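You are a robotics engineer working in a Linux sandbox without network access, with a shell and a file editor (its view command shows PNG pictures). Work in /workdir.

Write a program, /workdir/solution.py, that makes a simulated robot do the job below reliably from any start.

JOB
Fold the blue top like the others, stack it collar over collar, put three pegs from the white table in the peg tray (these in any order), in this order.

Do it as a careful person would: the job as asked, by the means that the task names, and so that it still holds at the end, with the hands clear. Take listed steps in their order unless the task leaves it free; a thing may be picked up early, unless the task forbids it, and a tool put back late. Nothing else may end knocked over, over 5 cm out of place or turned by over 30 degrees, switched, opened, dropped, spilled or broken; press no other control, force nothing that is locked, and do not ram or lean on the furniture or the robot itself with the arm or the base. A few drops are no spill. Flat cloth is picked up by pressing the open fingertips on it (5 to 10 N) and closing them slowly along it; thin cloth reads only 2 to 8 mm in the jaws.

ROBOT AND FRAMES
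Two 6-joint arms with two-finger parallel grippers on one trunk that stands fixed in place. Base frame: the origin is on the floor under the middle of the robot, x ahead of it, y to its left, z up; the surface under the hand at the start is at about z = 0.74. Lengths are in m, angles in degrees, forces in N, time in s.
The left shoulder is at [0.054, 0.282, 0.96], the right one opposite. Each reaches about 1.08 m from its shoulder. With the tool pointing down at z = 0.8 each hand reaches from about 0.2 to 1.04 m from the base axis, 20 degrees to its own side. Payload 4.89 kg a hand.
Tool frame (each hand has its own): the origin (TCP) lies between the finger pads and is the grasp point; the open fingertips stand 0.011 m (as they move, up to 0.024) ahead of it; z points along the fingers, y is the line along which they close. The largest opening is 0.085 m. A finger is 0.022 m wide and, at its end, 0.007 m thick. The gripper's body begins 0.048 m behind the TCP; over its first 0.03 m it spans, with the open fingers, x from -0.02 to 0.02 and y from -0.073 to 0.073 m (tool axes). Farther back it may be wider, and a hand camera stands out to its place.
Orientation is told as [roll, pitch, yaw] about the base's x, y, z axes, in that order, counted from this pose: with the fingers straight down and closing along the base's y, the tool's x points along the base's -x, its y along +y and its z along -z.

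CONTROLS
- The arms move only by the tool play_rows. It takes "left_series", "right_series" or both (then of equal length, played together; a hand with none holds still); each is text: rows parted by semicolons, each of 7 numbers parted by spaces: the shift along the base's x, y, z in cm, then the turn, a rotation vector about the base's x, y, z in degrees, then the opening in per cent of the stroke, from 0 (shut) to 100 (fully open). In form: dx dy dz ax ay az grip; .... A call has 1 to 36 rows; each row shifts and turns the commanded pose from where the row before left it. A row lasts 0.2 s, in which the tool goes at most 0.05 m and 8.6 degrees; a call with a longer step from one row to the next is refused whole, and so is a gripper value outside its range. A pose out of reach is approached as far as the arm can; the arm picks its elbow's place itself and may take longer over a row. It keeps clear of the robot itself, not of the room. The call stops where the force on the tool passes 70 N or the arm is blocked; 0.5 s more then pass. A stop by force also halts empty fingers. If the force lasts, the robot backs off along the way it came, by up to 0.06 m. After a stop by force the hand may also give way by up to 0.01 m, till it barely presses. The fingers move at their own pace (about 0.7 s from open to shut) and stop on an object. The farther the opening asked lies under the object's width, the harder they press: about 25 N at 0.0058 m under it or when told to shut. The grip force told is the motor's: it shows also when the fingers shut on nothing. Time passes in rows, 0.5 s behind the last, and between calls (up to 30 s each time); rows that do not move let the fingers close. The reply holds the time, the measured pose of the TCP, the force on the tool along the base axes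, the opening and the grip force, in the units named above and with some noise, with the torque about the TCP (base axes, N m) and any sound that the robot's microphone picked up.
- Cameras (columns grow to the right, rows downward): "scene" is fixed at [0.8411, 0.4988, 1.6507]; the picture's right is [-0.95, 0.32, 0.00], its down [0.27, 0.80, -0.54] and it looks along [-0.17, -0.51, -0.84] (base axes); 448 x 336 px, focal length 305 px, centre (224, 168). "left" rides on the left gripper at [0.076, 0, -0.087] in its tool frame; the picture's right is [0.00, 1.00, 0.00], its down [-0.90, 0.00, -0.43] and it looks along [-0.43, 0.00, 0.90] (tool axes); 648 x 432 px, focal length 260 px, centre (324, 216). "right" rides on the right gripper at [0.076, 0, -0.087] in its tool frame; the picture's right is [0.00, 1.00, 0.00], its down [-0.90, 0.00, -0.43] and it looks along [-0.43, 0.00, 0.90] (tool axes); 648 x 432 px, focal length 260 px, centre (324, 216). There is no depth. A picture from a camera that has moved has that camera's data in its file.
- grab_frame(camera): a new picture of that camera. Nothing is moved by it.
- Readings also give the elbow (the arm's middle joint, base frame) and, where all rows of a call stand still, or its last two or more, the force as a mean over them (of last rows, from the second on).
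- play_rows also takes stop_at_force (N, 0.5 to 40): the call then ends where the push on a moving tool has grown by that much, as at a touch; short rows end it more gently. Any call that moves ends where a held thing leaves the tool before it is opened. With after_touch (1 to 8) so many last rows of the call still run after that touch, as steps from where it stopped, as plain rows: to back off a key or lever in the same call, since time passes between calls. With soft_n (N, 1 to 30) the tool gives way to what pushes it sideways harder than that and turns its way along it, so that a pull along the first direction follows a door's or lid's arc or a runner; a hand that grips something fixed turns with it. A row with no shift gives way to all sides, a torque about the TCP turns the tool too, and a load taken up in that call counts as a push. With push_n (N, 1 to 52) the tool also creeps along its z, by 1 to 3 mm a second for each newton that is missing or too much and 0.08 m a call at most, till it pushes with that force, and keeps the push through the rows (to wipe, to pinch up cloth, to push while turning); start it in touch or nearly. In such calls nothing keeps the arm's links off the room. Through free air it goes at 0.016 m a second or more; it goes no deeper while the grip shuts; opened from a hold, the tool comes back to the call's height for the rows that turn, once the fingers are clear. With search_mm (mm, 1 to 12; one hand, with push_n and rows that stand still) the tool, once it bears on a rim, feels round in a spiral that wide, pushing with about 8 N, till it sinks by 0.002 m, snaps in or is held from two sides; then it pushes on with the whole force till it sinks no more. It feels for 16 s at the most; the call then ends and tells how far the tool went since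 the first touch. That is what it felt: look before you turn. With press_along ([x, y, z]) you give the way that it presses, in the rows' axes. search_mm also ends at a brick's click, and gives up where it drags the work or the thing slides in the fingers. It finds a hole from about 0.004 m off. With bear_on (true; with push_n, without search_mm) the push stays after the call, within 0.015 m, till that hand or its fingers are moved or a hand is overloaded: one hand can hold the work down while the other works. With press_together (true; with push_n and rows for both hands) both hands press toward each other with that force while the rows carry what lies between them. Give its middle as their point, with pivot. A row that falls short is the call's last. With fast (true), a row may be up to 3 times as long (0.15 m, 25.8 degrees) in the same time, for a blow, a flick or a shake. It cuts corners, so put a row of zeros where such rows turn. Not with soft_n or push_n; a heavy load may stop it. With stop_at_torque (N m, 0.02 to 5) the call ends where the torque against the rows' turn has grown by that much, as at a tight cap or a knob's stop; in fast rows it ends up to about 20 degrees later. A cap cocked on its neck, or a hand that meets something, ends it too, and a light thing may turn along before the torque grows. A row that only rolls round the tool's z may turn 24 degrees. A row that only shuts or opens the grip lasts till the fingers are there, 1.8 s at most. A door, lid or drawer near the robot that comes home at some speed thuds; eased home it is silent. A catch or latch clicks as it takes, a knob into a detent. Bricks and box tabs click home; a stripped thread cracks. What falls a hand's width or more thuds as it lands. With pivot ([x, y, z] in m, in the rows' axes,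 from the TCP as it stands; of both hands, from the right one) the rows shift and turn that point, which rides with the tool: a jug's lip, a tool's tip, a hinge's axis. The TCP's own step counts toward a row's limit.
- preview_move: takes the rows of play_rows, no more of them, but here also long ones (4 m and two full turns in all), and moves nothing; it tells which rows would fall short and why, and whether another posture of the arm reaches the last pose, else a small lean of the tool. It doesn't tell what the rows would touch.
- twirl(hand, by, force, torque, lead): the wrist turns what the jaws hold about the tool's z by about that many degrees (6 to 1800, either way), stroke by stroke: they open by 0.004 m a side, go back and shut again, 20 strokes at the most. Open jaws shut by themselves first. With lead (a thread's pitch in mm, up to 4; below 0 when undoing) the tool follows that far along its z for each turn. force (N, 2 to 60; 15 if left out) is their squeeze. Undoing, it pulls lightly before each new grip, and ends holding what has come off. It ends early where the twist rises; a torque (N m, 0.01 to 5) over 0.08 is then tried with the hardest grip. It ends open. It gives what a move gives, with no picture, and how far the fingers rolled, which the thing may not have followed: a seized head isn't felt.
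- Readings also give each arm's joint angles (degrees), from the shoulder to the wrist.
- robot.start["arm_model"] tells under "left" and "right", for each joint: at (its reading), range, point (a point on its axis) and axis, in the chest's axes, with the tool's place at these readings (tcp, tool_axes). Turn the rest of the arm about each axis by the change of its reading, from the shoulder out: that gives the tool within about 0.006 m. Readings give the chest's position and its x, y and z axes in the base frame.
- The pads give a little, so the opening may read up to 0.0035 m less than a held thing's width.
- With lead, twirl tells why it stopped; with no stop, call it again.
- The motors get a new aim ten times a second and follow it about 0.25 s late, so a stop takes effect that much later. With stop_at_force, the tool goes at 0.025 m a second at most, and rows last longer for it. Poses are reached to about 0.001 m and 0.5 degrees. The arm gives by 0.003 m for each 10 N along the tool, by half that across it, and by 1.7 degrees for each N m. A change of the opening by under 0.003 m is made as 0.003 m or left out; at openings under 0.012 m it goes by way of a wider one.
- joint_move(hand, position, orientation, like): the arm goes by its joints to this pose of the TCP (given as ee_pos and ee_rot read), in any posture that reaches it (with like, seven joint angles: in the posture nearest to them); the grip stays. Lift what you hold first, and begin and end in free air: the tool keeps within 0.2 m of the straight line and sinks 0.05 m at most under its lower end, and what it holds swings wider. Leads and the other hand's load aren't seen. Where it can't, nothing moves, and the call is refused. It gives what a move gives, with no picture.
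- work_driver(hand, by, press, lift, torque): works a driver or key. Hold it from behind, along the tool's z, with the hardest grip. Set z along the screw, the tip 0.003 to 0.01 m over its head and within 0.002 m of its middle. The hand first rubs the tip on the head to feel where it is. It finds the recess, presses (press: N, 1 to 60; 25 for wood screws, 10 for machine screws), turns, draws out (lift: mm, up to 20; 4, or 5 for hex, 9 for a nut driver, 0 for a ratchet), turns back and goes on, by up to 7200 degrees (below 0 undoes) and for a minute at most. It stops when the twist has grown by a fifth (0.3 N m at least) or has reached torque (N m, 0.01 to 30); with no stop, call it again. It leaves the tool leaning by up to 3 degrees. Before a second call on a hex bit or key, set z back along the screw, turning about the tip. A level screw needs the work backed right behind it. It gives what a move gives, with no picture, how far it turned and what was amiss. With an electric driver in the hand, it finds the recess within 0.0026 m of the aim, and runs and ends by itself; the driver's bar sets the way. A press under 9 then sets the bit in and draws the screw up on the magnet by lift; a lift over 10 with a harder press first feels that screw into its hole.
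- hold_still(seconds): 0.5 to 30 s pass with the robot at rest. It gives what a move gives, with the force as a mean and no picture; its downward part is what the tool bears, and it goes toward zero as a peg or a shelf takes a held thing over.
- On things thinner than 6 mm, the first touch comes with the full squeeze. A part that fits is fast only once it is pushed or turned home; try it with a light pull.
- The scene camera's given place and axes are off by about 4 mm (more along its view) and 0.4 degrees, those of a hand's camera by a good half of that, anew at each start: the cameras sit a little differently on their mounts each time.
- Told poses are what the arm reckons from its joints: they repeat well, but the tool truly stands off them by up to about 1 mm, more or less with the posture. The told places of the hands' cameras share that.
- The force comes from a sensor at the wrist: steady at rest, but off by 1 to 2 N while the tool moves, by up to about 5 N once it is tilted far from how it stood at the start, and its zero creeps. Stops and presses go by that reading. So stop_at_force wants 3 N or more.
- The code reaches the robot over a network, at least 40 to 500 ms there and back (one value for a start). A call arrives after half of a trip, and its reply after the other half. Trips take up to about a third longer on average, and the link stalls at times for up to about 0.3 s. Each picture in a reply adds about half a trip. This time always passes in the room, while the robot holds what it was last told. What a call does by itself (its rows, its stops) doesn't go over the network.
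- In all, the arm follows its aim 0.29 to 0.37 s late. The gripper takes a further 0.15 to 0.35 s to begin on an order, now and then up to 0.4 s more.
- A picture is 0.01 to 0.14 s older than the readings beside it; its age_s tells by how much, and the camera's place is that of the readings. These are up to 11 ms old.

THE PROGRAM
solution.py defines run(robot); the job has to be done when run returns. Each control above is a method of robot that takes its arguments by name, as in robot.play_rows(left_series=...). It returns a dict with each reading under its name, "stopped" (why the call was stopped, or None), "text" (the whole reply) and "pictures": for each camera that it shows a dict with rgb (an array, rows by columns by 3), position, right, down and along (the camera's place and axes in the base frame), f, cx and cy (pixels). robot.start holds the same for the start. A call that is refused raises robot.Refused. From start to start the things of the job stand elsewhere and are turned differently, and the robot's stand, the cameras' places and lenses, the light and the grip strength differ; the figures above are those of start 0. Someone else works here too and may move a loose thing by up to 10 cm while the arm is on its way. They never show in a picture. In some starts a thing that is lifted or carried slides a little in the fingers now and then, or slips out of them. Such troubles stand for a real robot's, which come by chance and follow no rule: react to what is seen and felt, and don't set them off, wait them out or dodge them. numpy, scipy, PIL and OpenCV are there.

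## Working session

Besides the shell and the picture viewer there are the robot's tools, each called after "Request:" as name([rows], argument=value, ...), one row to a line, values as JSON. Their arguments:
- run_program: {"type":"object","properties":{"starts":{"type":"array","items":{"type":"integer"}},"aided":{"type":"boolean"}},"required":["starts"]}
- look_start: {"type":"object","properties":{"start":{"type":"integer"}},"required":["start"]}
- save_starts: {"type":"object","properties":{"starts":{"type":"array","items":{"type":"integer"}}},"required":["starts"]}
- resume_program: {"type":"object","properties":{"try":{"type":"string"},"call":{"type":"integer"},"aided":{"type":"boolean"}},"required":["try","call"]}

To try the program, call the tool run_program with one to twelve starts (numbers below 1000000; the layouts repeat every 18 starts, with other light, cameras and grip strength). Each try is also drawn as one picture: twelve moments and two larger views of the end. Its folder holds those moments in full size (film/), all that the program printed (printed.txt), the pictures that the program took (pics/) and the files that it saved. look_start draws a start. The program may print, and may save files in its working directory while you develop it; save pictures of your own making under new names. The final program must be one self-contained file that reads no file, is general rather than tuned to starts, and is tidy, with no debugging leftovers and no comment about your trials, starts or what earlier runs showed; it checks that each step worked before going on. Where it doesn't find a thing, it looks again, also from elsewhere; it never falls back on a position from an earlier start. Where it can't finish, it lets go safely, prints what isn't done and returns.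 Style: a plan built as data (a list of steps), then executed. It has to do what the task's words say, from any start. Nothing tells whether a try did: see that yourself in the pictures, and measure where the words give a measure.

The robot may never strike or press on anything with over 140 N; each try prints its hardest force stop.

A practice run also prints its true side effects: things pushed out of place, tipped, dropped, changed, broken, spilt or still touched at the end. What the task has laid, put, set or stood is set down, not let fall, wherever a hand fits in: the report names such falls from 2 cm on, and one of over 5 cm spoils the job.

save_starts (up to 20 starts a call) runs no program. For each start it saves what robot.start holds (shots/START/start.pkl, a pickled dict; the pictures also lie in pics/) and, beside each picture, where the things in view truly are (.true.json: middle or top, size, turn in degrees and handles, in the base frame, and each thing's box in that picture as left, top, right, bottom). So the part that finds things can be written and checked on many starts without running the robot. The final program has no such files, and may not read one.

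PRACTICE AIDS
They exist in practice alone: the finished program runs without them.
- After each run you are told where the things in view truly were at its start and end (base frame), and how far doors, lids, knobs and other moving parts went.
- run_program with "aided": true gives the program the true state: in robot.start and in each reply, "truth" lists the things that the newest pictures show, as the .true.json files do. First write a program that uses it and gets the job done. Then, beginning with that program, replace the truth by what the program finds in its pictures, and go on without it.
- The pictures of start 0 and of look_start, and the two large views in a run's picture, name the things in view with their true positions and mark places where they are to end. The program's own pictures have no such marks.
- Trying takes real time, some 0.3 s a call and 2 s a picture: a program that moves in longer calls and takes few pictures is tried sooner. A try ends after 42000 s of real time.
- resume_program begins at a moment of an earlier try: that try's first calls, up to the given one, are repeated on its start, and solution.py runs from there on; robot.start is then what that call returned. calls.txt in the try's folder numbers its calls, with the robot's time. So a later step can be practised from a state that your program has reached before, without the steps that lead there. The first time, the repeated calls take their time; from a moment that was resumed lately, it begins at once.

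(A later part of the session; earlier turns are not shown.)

```bash
cd /workdir; ls; ls dev; wc -l dev/*.py; cat dev/core.py
```

```text
dev
pics
runs
shots
solution.py
start0
base.py
core.py
e1.py
e2.py
e3.py
e4.py
e5.py
mock.py
sheet.py
stages.py
tops.py
truth.py
viz.py
  120 dev/base.py
  330 dev/core.py
   18 dev/e1.py
   30 dev/e2.py
  108 dev/e3.py
  163 dev/e4.py
  207 dev/e5.py
   56 dev/mock.py
   14 dev/sheet.py
   17 dev/stages.py
   20 dev/tops.py
    9 dev/truth.py
   16 dev/viz.py
 1108 total
import math
from dataclasses import dataclass

import cv2
import numpy as np
from scipy import ndimage
from scipy.optimize import minimize
from scipy.spatial.transform import Rotation

HANDS = ('left', 'right')
SIDE = {'left': 1.0, 'right': -1.0}
TABLE = 0.74            # height of the table top
STROKE = 0.085          # largest opening of the jaws
TIP = 0.024             # shut fingertips ahead of the TCP
DOWN = np.diag([-1.0, 1.0, -1.0])
X, Y = np.array([1.0, 0.0]), np.array([0.0, 1.0])


def unit(v):
    v = np.asarray(v, float)
    return v / np.linalg.norm(v)


def angle(v):
    return math.degrees(math.atan2(v[1], v[0]))


def direction(degrees):
    return np.array([math.cos(math.radians(degrees)), math.sin(math.radians(degrees))])


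def normal(v):
    """v turned a quarter turn anticlockwise."""
    return np.array([-v[1], v[0]])


def wrap(degrees, period=360):
    return (degrees + period / 2) % period - period / 2


def other(hand):
    return 'right' if hand == 'left' else 'left'


def rotation(yaw, lean):
    """Tool axes for a yaw and a lean (the level way the fingers point, times degrees)."""
    swing = Rotation.from_rotvec([lean[1], -lean[0], 0], degrees=True)
    return (swing * Rotation.from_euler('z', yaw, degrees=True)).as_matrix() @ DOWN


def heading(hand, p):
    """Way of the arm's plane when its wrist stands over p."""
    d = np.array([p[0] - 0.06, p[1] - 0.42 * SIDE[hand]])
    return angle(d) + SIDE[hand] * math.degrees(math.asin(min(1.0, 0.134 / np.linalg.norm(d))))


def span(hand, tip, lean):
    """Shoulder-to-wrist distance that a fingertip place and lean need (0.817 when stretched)."""
    z = rotation(0, lean)[:, 2]
    wrist = np.asarray(tip) - (0.242 + TIP) * z
    ahead = direction(heading(hand, wrist))
    joint = wrist - 0.1 * unit(np.cross(z, np.append(normal(ahead), 0)))
    return math.hypot((joint[:2] - [0.06, 0.42 * SIDE[hand]]) @ ahead, joint[2] - 0.96)


def lean_to_reach(hand, tip, lean, way=None, most=88):
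    """The given lean, increased along way (by default outward) until the arm reaches tip."""
    way = direction(heading(hand, tip)) if way is None else way
    lean = np.asarray(lean, float)
    while span(hand, tip, lean) > 0.797 and np.linalg.norm(lean + way) < most:
        lean = lean + way
    return lean


def fingertip_lead(opening):
    """How far the fingertips stand ahead of the TCP."""
    return 0.011 + 0.93 * (math.sqrt(0.0571 ** 2 - (opening / 2 - 0.005) ** 2) - 0.043)


def jaw_yaw(across, near):
    """Of the two yaws that close the jaws along across, the one nearer to near."""
    return near + wrap(angle(across) - 90 - near, 180)


@dataclass
class To:
    """A waypoint of the shut fingertips; what is left out stays as it was."""
    xy: object = None
    z: float = None
    yaw: float = None
    lean: object = None
    jaws: float = None
    rows: int = 1
    step: float = 0.047


class Arms:
    """Turns waypoints into rows and keeps the newest readings."""

    def __init__(self, robot):
        self.robot = robot
        self.reading = dict(robot.start)
        self.aim = {h: self.measured(h, self.width(h)) for h in HANDS}
        self.lean = {h: (0.0, 0.0) for h in HANDS}

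    def width(self, hand):
        return self.reading[hand + '_grip_width']

    def force(self, hand):
        return np.array(self.reading[hand + '_force'], float)

    def xy(self, hand):
        return self.aim[hand][:2].copy()

    def z(self, hand):
        return self.aim[hand][2]

    def yaw(self, hand):
        return self.aim[hand][3]

    def measured(self, hand, jaws):
        """Pose from the readings: fingertips x, y, z, yaw, lean x, lean y, opening."""
        turn = Rotation.from_euler('xyz', self.reading[hand + '_ee_rot'], degrees=True).as_matrix()
        z = -turn[:, 2]
        tip = np.array(self.reading[hand + '_ee_pos']) + TIP * z
        lean = z[:2] / max(np.linalg.norm(z[:2]), 1e-9) * math.degrees(math.acos(np.clip(-z[2], -1, 1)))
        spin = (rotation(0, lean) @ DOWN).T @ turn
        ahead = heading(hand, tip)
        return np.array([*tip, ahead + wrap(angle(spin[:, 0]) - ahead), *lean, jaws])

    def resolve(self, hand, before, to):
        pose = before.copy()
        for index, value in ((slice(0, 2), to.xy), (2, to.z), (3, to.yaw), (6, to.jaws)):
            if value is not None:
                pose[index] = value
        if to.lean is not None:
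            self.lean[hand] = to.lean
        pose[4:6] = lean_to_reach(hand, pose[:3], self.lean[hand])
        return pose

    @staticmethod
    def row(a, b):
        ra, rb = rotation(a[3], a[4:6]), rotation(b[3], b[4:6])
        shift = b[:3] - a[:3] - TIP * (rb[:, 2] - ra[:, 2])
        turn = Rotation.from_matrix(rb @ ra.T).as_rotvec(degrees=True)
        return np.array([*shift * 100, *turn, np.clip(b[6] / STROKE * 100, 0, 100)])

    def move(self, ways, **options):
        """Plays {hand: [To, ...]}, the hands in step. Returns why it stopped early, or None."""
        poses = {h: [self.aim[h]] for h in ways}
        for i in range(max(map(len, ways.values()))):
            tos = {h: w[i] if i < len(w) else To() for h, w in ways.items()}
            ends = {h: (poses[h][-1], self.resolve(h, poses[h][-1], tos[h])) for h in ways}
            count = max(t.rows for t in tos.values())
            for h, (a, b) in ends.items():
                parts = np.linspace(a, b, 7)
                rows = np.array([self.row(p, q) for p, q in zip(parts, parts[1:])]) * 6
                count = max(count, math.ceil(np.linalg.norm(rows[:, :3], axis=1).max() / 100 / tos[h].step),
                            math.ceil(np.linalg.norm(rows[:, 3:6], axis=1).max() / 8.3))
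            for h, (a, b) in ends.items():
                poses[h] += list(np.linspace(a, b, count + 1)[1:])
        total = len(next(iter(poses.values()))) - 1
        for first in range(0, total, 36):
            parts = {h: p[first:first + 37] for h, p in poses.items()}
            series = {h + '_series': '; '.join(' '.join('%.4f' % v for v in self.row(a, b)) for a, b in zip(p, p[1:]))
                      for h, p in parts.items()}
            reply = self.robot.play_rows(**series, **options)
            self.reading.update(reply)
            stopped = reply['stopped']
            for h, p in parts.items():
                now = self.measured(h, p[-1][6])
                off = self.row(now, p[-1])
                astray = np.linalg.norm(off[:3]) > 1.2 or np.linalg.norm(off[3:6]) > 4
                self.aim[h] = now if reply['stopped'] or astray else p[-1]
                if astray and not stopped:
                    stopped = 'the %s hand fell short' % h
            if stopped:
                return stopped
        return None

    def picture(self, camera):
        reply = self.robot.grab_frame(camera=camera)
        self.reading.update(reply)
        return reply['pictures'][camera]


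def project(picture, points):
    """Column and row at which points of the base frame show."""
    d = points - picture['position']
    depth = np.maximum(d @ picture['along'], 1e-3)
    return np.stack([picture['cx'] - 0.5 + picture['f'] * (d @ picture['right']) / depth,
                     picture['cy'] - 0.5 + picture['f'] * (d @ picture['down']) / depth], -1).astype('f4')


# Half of the open gripper as a hand's camera sees it, in focal lengths from the picture's centre.
GRIPPER = np.array([(-2.0, 1.2), (-1.25, 0.66), (-0.96, 0.44), (-0.68, 0.42), (-0.49, 0.16), (-0.42, 0.125),
                    (-0.305, 0.14), (-0.305, 0.29), (-0.41, 0.52), (-0.42, 0.66)])


def unhidden(picture):
    """Pixels of a hand's picture that its open gripper leaves free."""
    outline = np.vstack([GRIPPER, GRIPPER[::-1] * [-1, 1]]) * picture['f'] + [picture['cx'], picture['cy']]
    return cv2.fillPoly(np.ones(picture['rgb'].shape[:2], 'f4'), [outline.astype('i4')], 0)


CELL = 0.002
GRID = np.stack(np.meshgrid(np.arange(0.1, 1.45, CELL), np.arange(-1.0, 1.4, CELL), indexing='ij'), -1)


def top_view(picture, z):
    """The picture laid on the level plane at height z, and where it is in view."""
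    pixels = project(picture, np.dstack([GRID, np.full(GRID.shape[:2], z)]))
    rgb = cv2.GaussianBlur(picture['rgb'].astype('f4'), (0, 0), 0.7)
    seen = cv2.remap(unhidden(picture), pixels, None, cv2.INTER_LINEAR) > 0.99
    return cv2.remap(rgb, pixels, None, cv2.INTER_LINEAR), seen


def cell(p):
    return ((np.asarray(p) - GRID[0, 0]) / CELL).T


class Cloth:
    """Silhouette of the blue top on a level plane, from one or more pictures."""

    def __init__(self, pictures, z=TABLE + 0.005):
        total, weight = np.zeros(GRID.shape[:2]), np.zeros(GRID.shape[:2])
        for picture in pictures:
            rgb, seen = top_view(picture, z)
            tint = (rgb[..., 2] - rgb[..., 0]) / (rgb[..., 2] + rgb[..., 0] + 20)
            blue = seen & (tint > 0.2)
            near = seen & ~blue & ndimage.binary_dilation(blue, iterations=15)
            if blue.sum() < 100:
                continue
            low, high = np.median(tint[near]), np.median(tint[blue])
            trust = seen / (0.1 ** 2 + ((GRID - picture['position'][:2]) ** 2).sum(-1)) ** 2
            total += trust * np.clip((tint - low) / (high - low), -2, 1)
            weight += trust
        self.seen = weight > 0
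        level = total / np.maximum(weight, 1e-9)
        labels, count = ndimage.label(level > 0.4)
        sizes = np.bincount(labels.ravel(), minlength=2)[1:]
        self.mask = ndimage.binary_fill_holes(labels == 1 + np.argmax(sizes))
        self.area = self.mask.sum() * CELL ** 2
        self.moon = GRID[self.mask & (level < -0.4)]
        self.points = GRID[self.mask]
        rims = cv2.findContours(self.mask.astype('u1'), cv2.RETR_EXTERNAL, cv2.CHAIN_APPROX_NONE)[0]
        self.rim = rims[0][:, 0, ::-1] * CELL + GRID[0, 0] if rims else np.zeros((0, 2))
        self.depth = (ndimage.distance_transform_edt(self.mask) - ndimage.distance_transform_edt(~self.mask)) * CELL

    def inside(self, points):
        """Distance from the outline, positive on the cloth."""
        return ndimage.map_coordinates(self.depth, cell(points), order=1, mode='nearest')

    def extreme(self, way, near=None, radius=0.05):
        """The point of the outline that stands out farthest along way."""
        rim = self.rim if near is None else self.rim[np.linalg.norm(self.rim - near, axis=1) < radius]
        if len(rim) == 0:
            return None
        score = rim @ unit(way)
        best = rim[score > score.max() - 0.003]
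        return best[np.argmin(np.linalg.norm(best - best.mean(0), axis=1))]

    def fit(self, outline, turns):
        """Best place for a part of the pattern's outline (the cloth lies to its left): (frame, share that fits)."""
        ends = np.asarray(outline, float)
        points = np.vstack([np.linspace(a, b, max(2, int(np.linalg.norm(b - a) / 0.008)), endpoint=False)
                            for a, b in zip(ends, ends[1:])])
        inward = np.array([unit(normal(d)) for d in np.gradient(points, axis=0)]) * 0.008
        probes = np.vstack([points + inward, points - inward])
        wanted = np.repeat([0.008, -0.008], len(points))
        middle = points.mean(0)

        def misses(turn, places):
            placed = Frame((0, 0), turn).at(*(probes - middle).T)
            spots = (places[:, None] + placed).reshape(-1, 2)
            return np.abs(self.inside(spots).reshape(len(places), -1) - wanted)

        def cost(turn, places):
            return np.minimum(misses(turn, places), 0.025).mean(1)

        low, high = self.rim.min(0), self.rim.max(0)
        places = np.mgrid[low[0]:high[0]:0.016, low[1]:high[1]:0.016].reshape(2, -1).T
        coarse = []
        for turn in turns:
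            costs = cost(turn, places)
            coarse.append((costs.min(), turn, *places[costs.argmin()]))
        fits = [minimize(lambda q: cost(q[0] * 300, q[None, 1:])[0], [turn / 300, x, y], method='Powell',
                         options={'direc': np.eye(3) * 0.004, 'xtol': 0.02}) for _, turn, x, y in sorted(coarse)[:3]]
        best = min(fits, key=lambda f: f.fun).x
        turn = best[0] * 300
        share = (misses(turn, best[None, 1:]) < 0.012).mean()
        return Frame(best[1:] - Frame((0, 0), turn).at(*middle), turn), share

    def box(self, along):
        """Frame of the smallest rectangle round the cloth, its first axis nearest to along, and its size."""
        corners = cv2.boxPoints(cv2.minAreaRect(self.rim.astype('f4')))
        turn = angle(along) + wrap(angle(corners[1] - corners[0]) - angle(along), 90)
        local = Frame((0, 0), turn).local(self.points)
        low, high = np.percentile(local, [1, 99], axis=0)
        return Frame(Frame((0, 0), turn).at(*(low + high) / 2), turn), (high - low) / 0.98


class Frame:
    """A place and a turn on the table: u is its first axis, v lies to the left of it."""

    def __init__(self, origin, turn):
        self.origin, self.turn = np.asarray(origin, float), turn
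        self.u = direction(turn)
        self.v = normal(self.u)

    def at(self, a, b):
        return self.origin + np.multiply.outer(a, self.u) + np.multiply.outer(b, self.v)

    def local(self, points):
        return (np.asarray(points) - self.origin) @ np.array([self.u, self.v]).T


# Half of the top's outline: distance below the collar's tips, distance from the middle.
NECK, SHOULDER, CUFF_TOP, CUFF_LOW = (0.0, 0.056), (0.049, 0.153), (0.13, 0.272), (0.212, 0.2)
ARMPIT, HEM = (0.199, 0.173), (0.478, 0.17)
HALF = np.array([(0.478, 0.0), HEM, ARMPIT, CUFF_LOW, CUFF_TOP, (0.082, 0.215), SHOULDER, (0.016, 0.072), NECK, (0.014, 0.0)])


def half(side, points=HALF):
    """Those points on the given side of the pattern, ordered anticlockwise."""
    return (np.asarray(points) * [1, side])[::int(side)]


WHOLE = np.vstack([half(1), half(-1)[1:]])
FLANK = np.vstack([[(0.36, 0.171)], HALF[2:]])
```

```bash
cd /workdir; cat dev/e5.py
```

```text
import time, traceback
FS = [352.2, 397.6, 310.4, 345.4, 311.3, 347.6, 392.6, 359.2, 286.5, 346.7, 329.0, 311.9]
#            route hem    open tilt sweep two-hand  transfer
VARIANTS = [('A', 'lift', .032, 50, 0, 0, 'a'), ('A', 'wipe', .032, 0, 0, 1, 'low'), ('A', 'lift', .026, 25, 1, 0, 'c'),
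            ('A', 'high', .040, 25, 0, 1, 'a'), ('A', 'lift', .026, 0, 0, 0, 'a'), ('A', 'wipe', .032, 25, 0, 0, 't'),
            ('A', 'lift', .040, 50, 1, 1, 'low'), ('A', 'lift', .032, 50, 0, 1, 'c'),
            ('B', 'flip', .032, 0, 0, 1, 'low'), ('B', 'flip', .040, 0, 0, 1, 'a'), ('B', 'flip', .026, 0, 0, 1, 'c'), ('A', 'hang', .032, 25, 0, 1, 'low')]
def run(robot):
    k = int(np.argmin([abs(f - robot.start['pictures']['scene']['f']) for f in FS]))
    ROUTE, HEMOP, OPEN, TILT, SWEEP, TWO, TR = VARIANTS[k]
    A = Arms(robot); out = open('log.txt', 'w'); t0 = time.time()
    def say(*a): print(*a, file=out, flush=True)
    say('variant', k, VARIANTS[k])
    def go(tag, ways, **kw):
        st = A.move(ways, **kw); r = A.reading
        say('%-9s t=%.1f wall=%.0f' % (tag, r['t'], time.time()-t0), *['| %s %s F%s w%.4f' % (h[0], A.aim[h][:6].round(3).tolist(), r[h+'_force'], A.width(h)) for h in ways], st and st[:90])
        return st
    def things(name): return [t for t in A.reading.get('truth', []) if t['name'] == name]
    def see(tag, cams, z=TABLE+0.005):
        c = Cloth([A.picture(h) for h in cams], z); t = things('blue pyjama top')
        say(tag, 'area %.3f moon %d' % (c.area, len(c.moon)), t and (t[0].get('own_corners'), t[0].get('neck'), t[0].get('lies_open'), t[0].get('top_z'))); return c
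    yc = 0.07
    def look(tag, pre={}, y=0):
        go(tag, {h: pre.get(h, [To(z=0.9)]) + [To([0.62, yc + y + SIDE[h]*0.19], 1.13, -90*SIDE[h], (0, 0), 0.085)] for h in HANDS})
        return see(tag, HANDS)
    def pinch(spots, w=OPEN, edge=True, sweep=0):
        """hand -> (point, inward, yaw, lean)"""
        for attempt in range(3):
            down, shut = {}, {}
            for h, (e, d, yaw, lean) in spots.items():
                t = math.radians(np.linalg.norm(lean)); d = unit(d)
                c = e + d*((w/2 - 0.008 + attempt*0.006) if edge else 0) + (unit(lean)*0.008 if t > 0.1 else 0)
                z = TABLE + 0.011*math.sin(t) - attempt*0.0007; zo = z - (TIP - fingertip_lead(w))*math.cos(t) - 0.0003
                down[h] = [To(c, zo+0.06, yaw, lean, w), To(z=zo+0.008), To(z=zo, rows=2)]
                shut[h] = [To(c + d*w/2*(sweep and edge), z+0.0002, jaws=0, rows=5), To(z=z+0.0017, rows=3), To(z=z+0.014, rows=2)]
            go('press', down); go('pinched', shut)
            spots = {h: s for h, s in spots.items() if A.width(h) < 0.0008}
            if not spots: return
        raise RuntimeError('pinch failed')
    def comb(h, xy, z, d, gap=0.018): return [To(xy + d*0.002, z, jaws=gap, rows=2), To(xy + d*0.004, rows=2), To(xy + d*0.04, z+0.004, rows=3), To(z=z+0.07)]
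    def inward(c, p):
        return unit(c.points[np.linalg.norm(c.points - p, axis=1) < 0.035].mean(0) - p)
    def start_yaw(now, later, yaw_later): return yaw_later - wrap(angle(later) - angle(now))
    def near(c, way, p, r):
        while c.extreme(way, p, r) is None: r += 0.02
        return c.extreme(way, p, r)
    def seq(*ws): return {h: [w[h] for w in ws] for h in ws[0]}
    try:
        b = things('wash basket')[0]; f = Frame(b['centre'][:2], b['yaw']); rim = f.at(0, -0.131); heap = np.array(things('blue pyjama top')[0]['centre'][:2]) + [0, 0.15]
        pegs = [t['centre'][:2] for t in things('peg')]; tray = Frame([0.45, -0.461], 56)
        go('rim', {'left': [To(rim, 0.85, f.turn, jaws=0.04), To(z=0.772), To(z=0.7721, jaws=0, rows=4)]})
        go('basket', {'left': [To(rim + [0, 0.15], 0.773, step=0.025), To(jaws=0.03, z=0.7731, rows=3), To(z=0.9), To(heap, 0.95)]})
        i = 0
        for _ in range(7):
            go('over', {'right': [To(z=0.9), To([0.58, -0.12], 1.1, 0, (0, 0), 0.085)]}); A.picture('right')
            cand = [t for t in things('peg') if np.linalg.norm(np.array(t['centre'][:2]) - tray.origin) > 0.07]
            if not cand: break
            t = cand[0]
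            go('peg', {'right': [To(t['centre'][:2], 0.8, jaw_yaw(direction(t['yaw']), 0), jaws=0.045), To(z=0.7445), To(z=0.745, jaws=0.008, rows=4)]}); w = A.width('right')
            if w < 0.012 or go('tray', {'right': [To(z=0.83), To(tray.at([0.026, -0.026, 0][i % 3], 0), 0.83, jaw_yaw(tray.u, 0)), To(z=0.775)]}): continue
            go('set', {'right': [To(z=0.751 if i < 2 else 0.757)]}, stop_at_force=4); i += 1
            go('drop', {'right': [To(jaws=w + 0.006, z=A.z('right') + 0.0001, rows=3), To(z=0.85)]})
        go('near', {'left': [To(heap, 0.86, 0, jaws=0.06)], 'right': [To([0.62, yc-0.36], 1.02, 90, jaws=0.085)]})
        go('lay1', {'left': [To(z=0.766), To(z=0.767, jaws=0, rows=3), To(z=0.769, rows=4), To(heap - [0, 0.05], 1.076), To([0.62, yc-0.08], 1.056), To([0.62, yc-0.06], 0.996), To([0.62, yc+0.18], 0.836)],
                    'right': [To()]*6 + [To([0.62, yc-0.08], 1.05)]})
        c = see('lay1', ['right']); rim = c.rim[(c.rim - A.xy('left')) @ -Y > 0.05]; B = rim[np.argmax(np.linalg.norm(rim - A.xy('left'), axis=1))]
        B = c.extreme(B - A.xy('left'), B); d = unit(inward(c, B) + unit(A.xy('left') - B)); say('B', B, d)
        pinch({'right': (B, d, start_yaw(d, Y, 0), (0, 0))}, 0.036)
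        for again in range(2):
            go('lay2', {'left': [To(jaws=0.06, rows=3), To([0.55, yc+0.42], 1.02, -90), To(jaws=0.085), To(), To(), To([0.62, yc+0.15])],
                        'right': [To(z=A.z('right')+0.04), To([0.62, yc+0.03], 0.98), To([0.62, yc+0.15], 1.31, -35 - 40*again, direction(55)*50), To(rows=2), To([0.62, yc+0.14], 1.25), To([0.62, yc-0.2], 0.976, lean=(0, 0))]})
            c = see('lay2', ['left']); end = c.extreme(Y); S = c.extreme([-1, 0.5], end, 0.17)
            back = c.rim[(c.rim[:, 1] < S[1]) & (c.rim[:, 1] > S[1] - 0.17) & (c.rim[:, 0] < end[0] + 0.05)]
            hull = cv2.convexHull(c.rim.astype('f4')); notch = max([cv2.pointPolygonTest(hull, tuple(map(float, p)), True) for p in back] + [0])
            say('S', S, 'end', end, 'notch', notch)
            if notch > 0.014: break
        d = inward(c, S); pinch({'left': (S, d, start_yaw(d, -Y, 0), (0, 0))}, 0.036)
        def both(x, z, half, yaw=None, lean=None): return {h: To([x, yc + SIDE[h]*half], z, yaw, lean) for h in HANDS}
        go('lay3', seq(both(0.75, 1.116, 0.22), both(0.82, 1.076, 0.23, 0), both(0.48, 0.806, 0.228, None, (0, 0)), both(0.41, 0.756, 0.228)))
        go('diag', {'left': comb('left', A.xy('left'), 0.756, -X) + [To([0.62, yc+0.06], 1.13, -90, jaws=0.085)]})
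        c = see('diag', ['left']); f, share = c.fit(half(1, FLANK), range(180, 270, 8)); T = near(c, f.v, f.at(*CUFF_TOP), 0.06); say('flank', f.origin, f.turn, share, T)
        pinch({'left': (T, -f.v, start_yaw(-f.v, X, -90), (0, 0))}, 0.036)
        sep = min(np.linalg.norm(A.xy('left') - A.xy('right')), 0.35); say('sep', np.linalg.norm(A.xy('left') - A.xy('right')))
        def side(x, z, **kw): return {'left': To([x, yc - 0.11 + sep*0.96], z, -90, **kw), 'right': To([x + sep*0.275, yc - 0.11], z, -60, **kw)}
        mid = {'left': To([0.74, yc + 0.1], 1.0), 'right': To([0.62, yc - 0.17], 1.0)}
        go('lay4', seq(mid, side(0.80, 1.26), side(0.81, 1.245, rows=2), side(0.46, 0.82, lean=(0, 0)), side(0.385, 0.757)))
        c = look('side', {h: comb(h, A.xy(h), 0.757, -X) for h in HANDS}, 0.06)

        def hem_op(c, kind, u):
            """u: the way from the collar to the hem"""
            r = c.rim[c.rim @ u > (c.rim @ u).max() - 0.13]; out_ = {'left': X, 'right': -X}
            e = {h: r[np.argmax(r @ (u + 0.75*out_[h]))] for h in HANDS}; e = {h: near(c, u + 0.75*out_[h], e[h], 0.02) for h in HANDS}
            d = {h: inward(c, e[h]) for h in HANDS}; later = {h: unit(-u - out_[h]) for h in HANDS}; say('hem', e, d)
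            yaw = {h: jaw_yaw(later[h], 0) for h in HANDS}; x0 = 0.645
            at = lambda a, z, half=0.148, **kw: {h: To(np.array([x0, yc]) + u*a + out_[h]*half, z, yaw[h], **kw) for h in HANDS}
            if kind == 'wipe':
                z = TABLE - (TIP - fingertip_lead(0.02)) + 0.0003
                go('touch', {h: [To(e[h] + d[h]*0.03, z + 0.06, start_yaw(d[h], later[h], yaw[h]), (0, 0), 0.02), To(z=z+0.008), To(z=z, rows=2)] for h in HANDS})
                go('wipe', seq(at(0.219, z, 0.149, step=0.02)))
                return look('flat')
            pinch({h: (e[h], d[h], start_yaw(d[h], later[h], yaw[h]), (0, 0)) for h in HANDS}, 0.036)
            a0 = ((e['left'] + e['right'])/2 - [x0, yc]) @ u - 0.02
            if kind == 'lift': go('hemlift', seq(at(a0 - 0.02, 0.86), at(0.14, 0.88), at(0.2, 0.79), at(0.219, 0.757)))
            if kind == 'high': go('hemlift', seq(at(a0 - 0.12, 1.02), at(0.04, 1.02), at(0.2, 0.81), at(0.219, 0.757)))
            if kind == 'hang': go('hemlift', seq(at(a0 - 0.12, 1.02), at(-0.23, 1.25), at(-0.25, 1.22), at(-0.2, 1.16), at(0.17, 0.83), at(0.219, 0.757)))
            if kind == 'flip':
                go('hemlift', seq(at(a0 - 0.12, 1.02), at(-0.1, 1.26), at(0.255, 1.25), at(0.255, 1.22), at(0.2, 1.16))); A.picture('scene')
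                yaw = {h: 0 for h in HANDS}
                go('hemlay', seq(at(-0.17, 0.83), at(-0.219, 0.757))); u = -u; out_ = {h: 0*X for h in HANDS}
            return look('flat', {h: comb(h, A.xy(h), 0.757, unit(u + out_[h])) for h in HANDS})
        c = hem_op(c, HEMOP, -Y); T0 = 90 if ROUTE == 'B' else 270; turns = range(T0 - 24, T0 + 25, 6)
        top, low = ('left', 'right') if ROUTE == 'A' else ('right', 'left')
        f, share = c.fit(WHOLE, turns); say('whole', f.origin, f.turn, share)
        if share < 0.85:
            z = TABLE - (TIP - fingertip_lead(0.02)) + 0.0003; h = top; pre = {}
            g = Frame(f.at(f.local(c.rim)[:, 0].max() - 0.478, 0), f.turn)
            for s in (1, -1):
                e = near(c, s*f.v - 0.2*f.u, f.at(CUFF_TOP[0], s*CUFF_TOP[1]), 0.12); d = inward(c, e); q = g.at(CUFF_TOP[0] + 0.008, s*(CUFF_TOP[1] - 0.028))
                off = np.linalg.norm(e - g.at(CUFF_TOP[0], s*CUFF_TOP[1])); say('sleeve', e, d, off)
                if off < 0.025: continue
                if k % 2:
                    go('touch', {h: [To(e + d*0.03, z + 0.06, jaw_yaw(f.u, 0), (0, 0), 0.02), To(z=z+0.008), To(z=z, rows=2)]})
                    go('wipe', {h: [To(q, z, step=0.02), To(z=0.85)]})
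                else:
                    pinch({h: (e, d, jaw_yaw(d, -90*SIDE[h]), (0, 0))}, 0.036)
                    go('spread', {h: [To(z=0.80), To(q, 0.79, jaw_yaw(f.v, A.yaw(h))), To(z=0.757)] + comb(h, q, 0.757, s*f.v)})
            c = look('flat', {h: [To(z=1.0)] for h in HANDS})
            f, share = c.fit(WHOLE, turns); say('whole', f.origin, f.turn, share)
        M = 0.106
        def lines(c, f, s):
            q = f.local(c.rim); q = q[(q[:, 0] > 0.07) & (q[:, 0] < 0.43) & (q[:, 1]*s < 0)]; p = np.polyfit(q[:, 0], q[:, 1], 1); say('edge', p)
            return lambda a: np.polyval(p, a) + s*0.211
        def fold_over(c, f, s, line):
            n = -s*f.v; corner = near(c, f.u + s*f.v, f.at(HEM[0], s*HEM[1]), 0.06)
            e = {top: near(c, s*f.v, f.at(CUFF_TOP[0], s*CUFF_TOP[1]), 0.08), low: near(c, s*f.v, corner - f.u*0.026, 0.02)}
            a = f.local(corner)[0] - 0.02; e[low] = f.at(a, f.local(e[low])[1]); say('edges', e)
            pinch({h: (e[h], n, jaw_yaw(n, -90*SIDE[h]), (0, 0)) for h in HANDS}, sweep=SWEEP); ways = {}
            for h in HANDS:
                a, b = f.local(e[h]); p = f.at(a, line(a)); r = abs(b - line(a)) - (OPEN - 0.008); q = p + n*(r - 0.008); now = A.xy(h); zz = 0.762 if h == low else 0.766
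                ways[h] = [To(now + (q - now)*t, zz + r*z, lean=-n*TILT*l, step=0.035) for t, z, l in ((0.15, 0.35, 0.2), (0.5, 0.62, 0.6), (0.85, 0.35, 0.9), (1, 0, 1))] + comb(h, q, zz, n, 0.016)
                say('fold', h, r, now, q)
            return look('fold', ways)
        def fold_under(c, f, s, line):
            n = s*f.v; hem = f.local(near(c, f.u, f.at(HEM[0], line(HEM[0])), 0.03))[0] - 0.016
            sh = f.local(near(c, -f.u, f.at(0.03, line(0.03)), 0.02))[0] + 0.022
            e = {top: f.at(sh, line(sh)), low: f.at(hem, line(hem))}
            pinch({h: (e[h], n, jaw_yaw(n, -90*SIDE[h]), (0, 0)) for h in HANDS}, edge=False); ways = {}
            for h in HANDS:
                q = e[h] - n*(OPEN/2 - 0.004)
                ways[h] = [To(e[h] - n*0.05, 0.86), To(e[h] - n*0.135, 0.915), To(rows=2), To(e[h] - n*0.075, 0.85), To(q - n*0.012, 0.785), To(q, 0.76, rows=2)] + comb(h, q, 0.76, n, 0.022)
            return look('fold', ways)
        fold = fold_over if ROUTE == 'A' else fold_under; s = -1
        c = fold(c, f, s, lambda a: s*M)
        f, share = c.fit(half(-s, np.vstack([[(0.478, 0.06)], HALF[1:]])), turns); say('other', f.origin, f.turn, share)
        c = fold(c, f, -s, lines(c, f, -s))
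        f, (L, Wd) = c.box(direction(T0)); L = np.ptp(f.local(c.rim)[:, 0]); say('strip', f.origin, f.turn, L, Wd)
        C = Frame([0.72, -0.38], -21); PZ = 0.781; toward = {'left': -X, 'right': X}; LEAN = {'left': 0, 'right': 20}
        def lay(offs, pull, d, depth, yaws, m, C, PZ, leans, full=True):
            """the held edge ends on the side towards d"""
            hands = list(offs); at = lambda a, z, **kw: {h: To(C + d*a + offs[h], z, **kw) for h in hands}
            if full:
                lift = [{h: To(A.xy(h) + pull*0.05, 0.86) for h in hands}, {h: To(A.xy(h) + pull*0.12, 1.03) for h in hands}]
                over = {h: To(C - d*(depth/2 + 0.015) + offs[h], PZ + depth + 0.02, yaws[h], leans[h]) for h in hands}
                if len(hands) == 2:
                    mid = (A.xy('left') + A.xy('right'))/2; o = unit(unit(A.xy('left') - mid) + unit(offs['left']))*np.linalg.norm(offs['left'])
                    lift.append({h: To((mid + pull*0.12 + C - d*depth/2)/2 + o*SIDE[h], 1.03, (A.yaw(h) + yaws[h])/2, -unit(o)*SIDE[h]*LEAN[h]) for h in hands})
                go('hang', seq(*lift, over)); A.picture('scene')
                path = [at(-depth/2 - 0.005, PZ + depth - m - 0.005), at(-0.025, PZ + depth*0.62)]
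            else:
                path = [{h: To(A.xy(h) + pull*0.02, 0.87) for h in hands}, {h: To(C - d*depth/2 + offs[h], 0.88, yaws[h]) for h in hands}, at(0.02, 0.87)]
            path += [at(depth/2 - m - 0.02, PZ + 0.06), at(depth/2 - m, PZ + 0.025)]
            go('laid', {h: [w[h] for w in path] + comb(h, C + d*(depth/2 - m) + offs[h], PZ + 0.025, d, 0.035) + [To(z=0.93)] for h in hands})
        off = min(0.08, Wd/2 - 0.022); across = f.v*np.sign(f.v @ X); spot = np.array([0.68, -0.02]); turned = {'left': C.v*off, 'right': -C.v*off}
        if ROUTE == 'B':
            pinch({h: (f.origin + across*SIDE[h]*off, f.u, jaw_yaw(f.u, 0), -across*SIDE[h]*LEAN[h]) for h in HANDS}, 0.04, edge=False)
            lay(turned, np.zeros(2), -C.u, 0.244, {h: A.yaw(h) + wrap(C.turn + 180 - f.turn) for h in HANDS}, 0.018, spot, TABLE, {h: -C.v*SIDE[h]*LEAN[h] for h in HANDS})
            c = look('turned', {h: [To()] for h in HANDS}, -0.05); n = C.u; flip = False
        else:
            n = -f.u; w = 0.036; m = w - 0.008
            e = {h: f.at(L/2, 0) + across*SIDE[h]*off for h in HANDS}
            e = {h: e[h] + f.u*((near(c, f.u, e[h], 0.02) - e[h]) @ f.u) for h in HANDS}
            pinch({h: (e[h], n, jaw_yaw(n, 0), -across*SIDE[h]*LEAN[h]) for h in HANDS}, w); ways = {}
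            for h in HANDS:
                now = A.xy(h); q = f.at(-(L/2 - m - 0.012), 0) + across*SIDE[h]*off
                ways[h] = [To(now + (q - now)*t, z) for t, z in ((0.12, 0.845), (0.35, 0.905), (0.6, 0.91), (0.87, 0.84), (1, 0.778))] + comb(h, q, 0.778, n, 0.022)
            c = look('half', ways, 0.06); flip = True
            if TWO:
                f, size = c.box(n); say('bundle', f.origin, f.turn, size, c.area/size.prod()); across = f.v*np.sign(f.v @ X); w = 0.05
                pinch({h: (f.at(-size[0]/2, 0) + across*SIDE[h]*off, f.u, jaw_yaw(f.u, 0), -across*SIDE[h]*LEAN[h]) for h in HANDS}, w)
                lay(turned, f.u, -C.u, min(size[0], 0.27), {h: A.yaw(h) + wrap(C.turn + 180 - f.turn) for h in HANDS}, w - 0.014, spot, TABLE, {h: -C.v*SIDE[h]*LEAN[h] for h in HANDS})
                c = look('turned', {h: [To()] for h in HANDS}, -0.05); n = C.u; flip = False
        f, size = c.box(n); say('bundle', f.origin, f.turn, size, c.area/size.prod())   # f.u: fold -> open end
        turn = wrap(C.turn - f.turn); w = 0.05; m = w - 0.014
        if TR == 'a': pull, d, depth = f.u, -C.u, size[0]; turn = wrap(turn + 180*flip)
        elif TR == 't': pull, d, depth = -f.u, C.u, size[0]
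        elif flip: pull, d, depth = f.v*np.sign(f.v @ X), -C.v, size[1]
        else: pull, d, depth = f.v, -C.v, size[1]
        depth = min(depth, 0.27); e = f.origin - pull*depth/2 + (pull*0.012 if TR == 't' else 0); yaw = jaw_yaw(pull, 15 - turn/2)
        go('aside', {'left': [To([0.55, 0.45], 1.1)]})
        pinch({'right': (e, pull, yaw, (0, 0))}, 0.06 if TR == 't' else w)
        lay({'right': np.zeros(2)}, pull, d, depth, {'right': yaw + turn}, m + (0.02 if TR == 't' else 0), C.origin, PZ, {'right': (0, 0)}, TR != 'low')
        go('end', {'left': [To([0.55, 0.2], 1.1)], 'right': [To(C.origin - C.u*0.03, 1.08, C.turn, (0, 0), 0.085)]})
        c = see('end', ['right'], 0.795); f, size = c.box(C.u); say('final', C.local(f.origin), f.turn - C.turn, size, c.area/size.prod(), [(t['centre'], t['yaw']) for t in things('folded pyjama top')])
        print('done', k)
    except Exception:
        say(traceback.format_exc()); print('failed', k); A.picture('scene')
```

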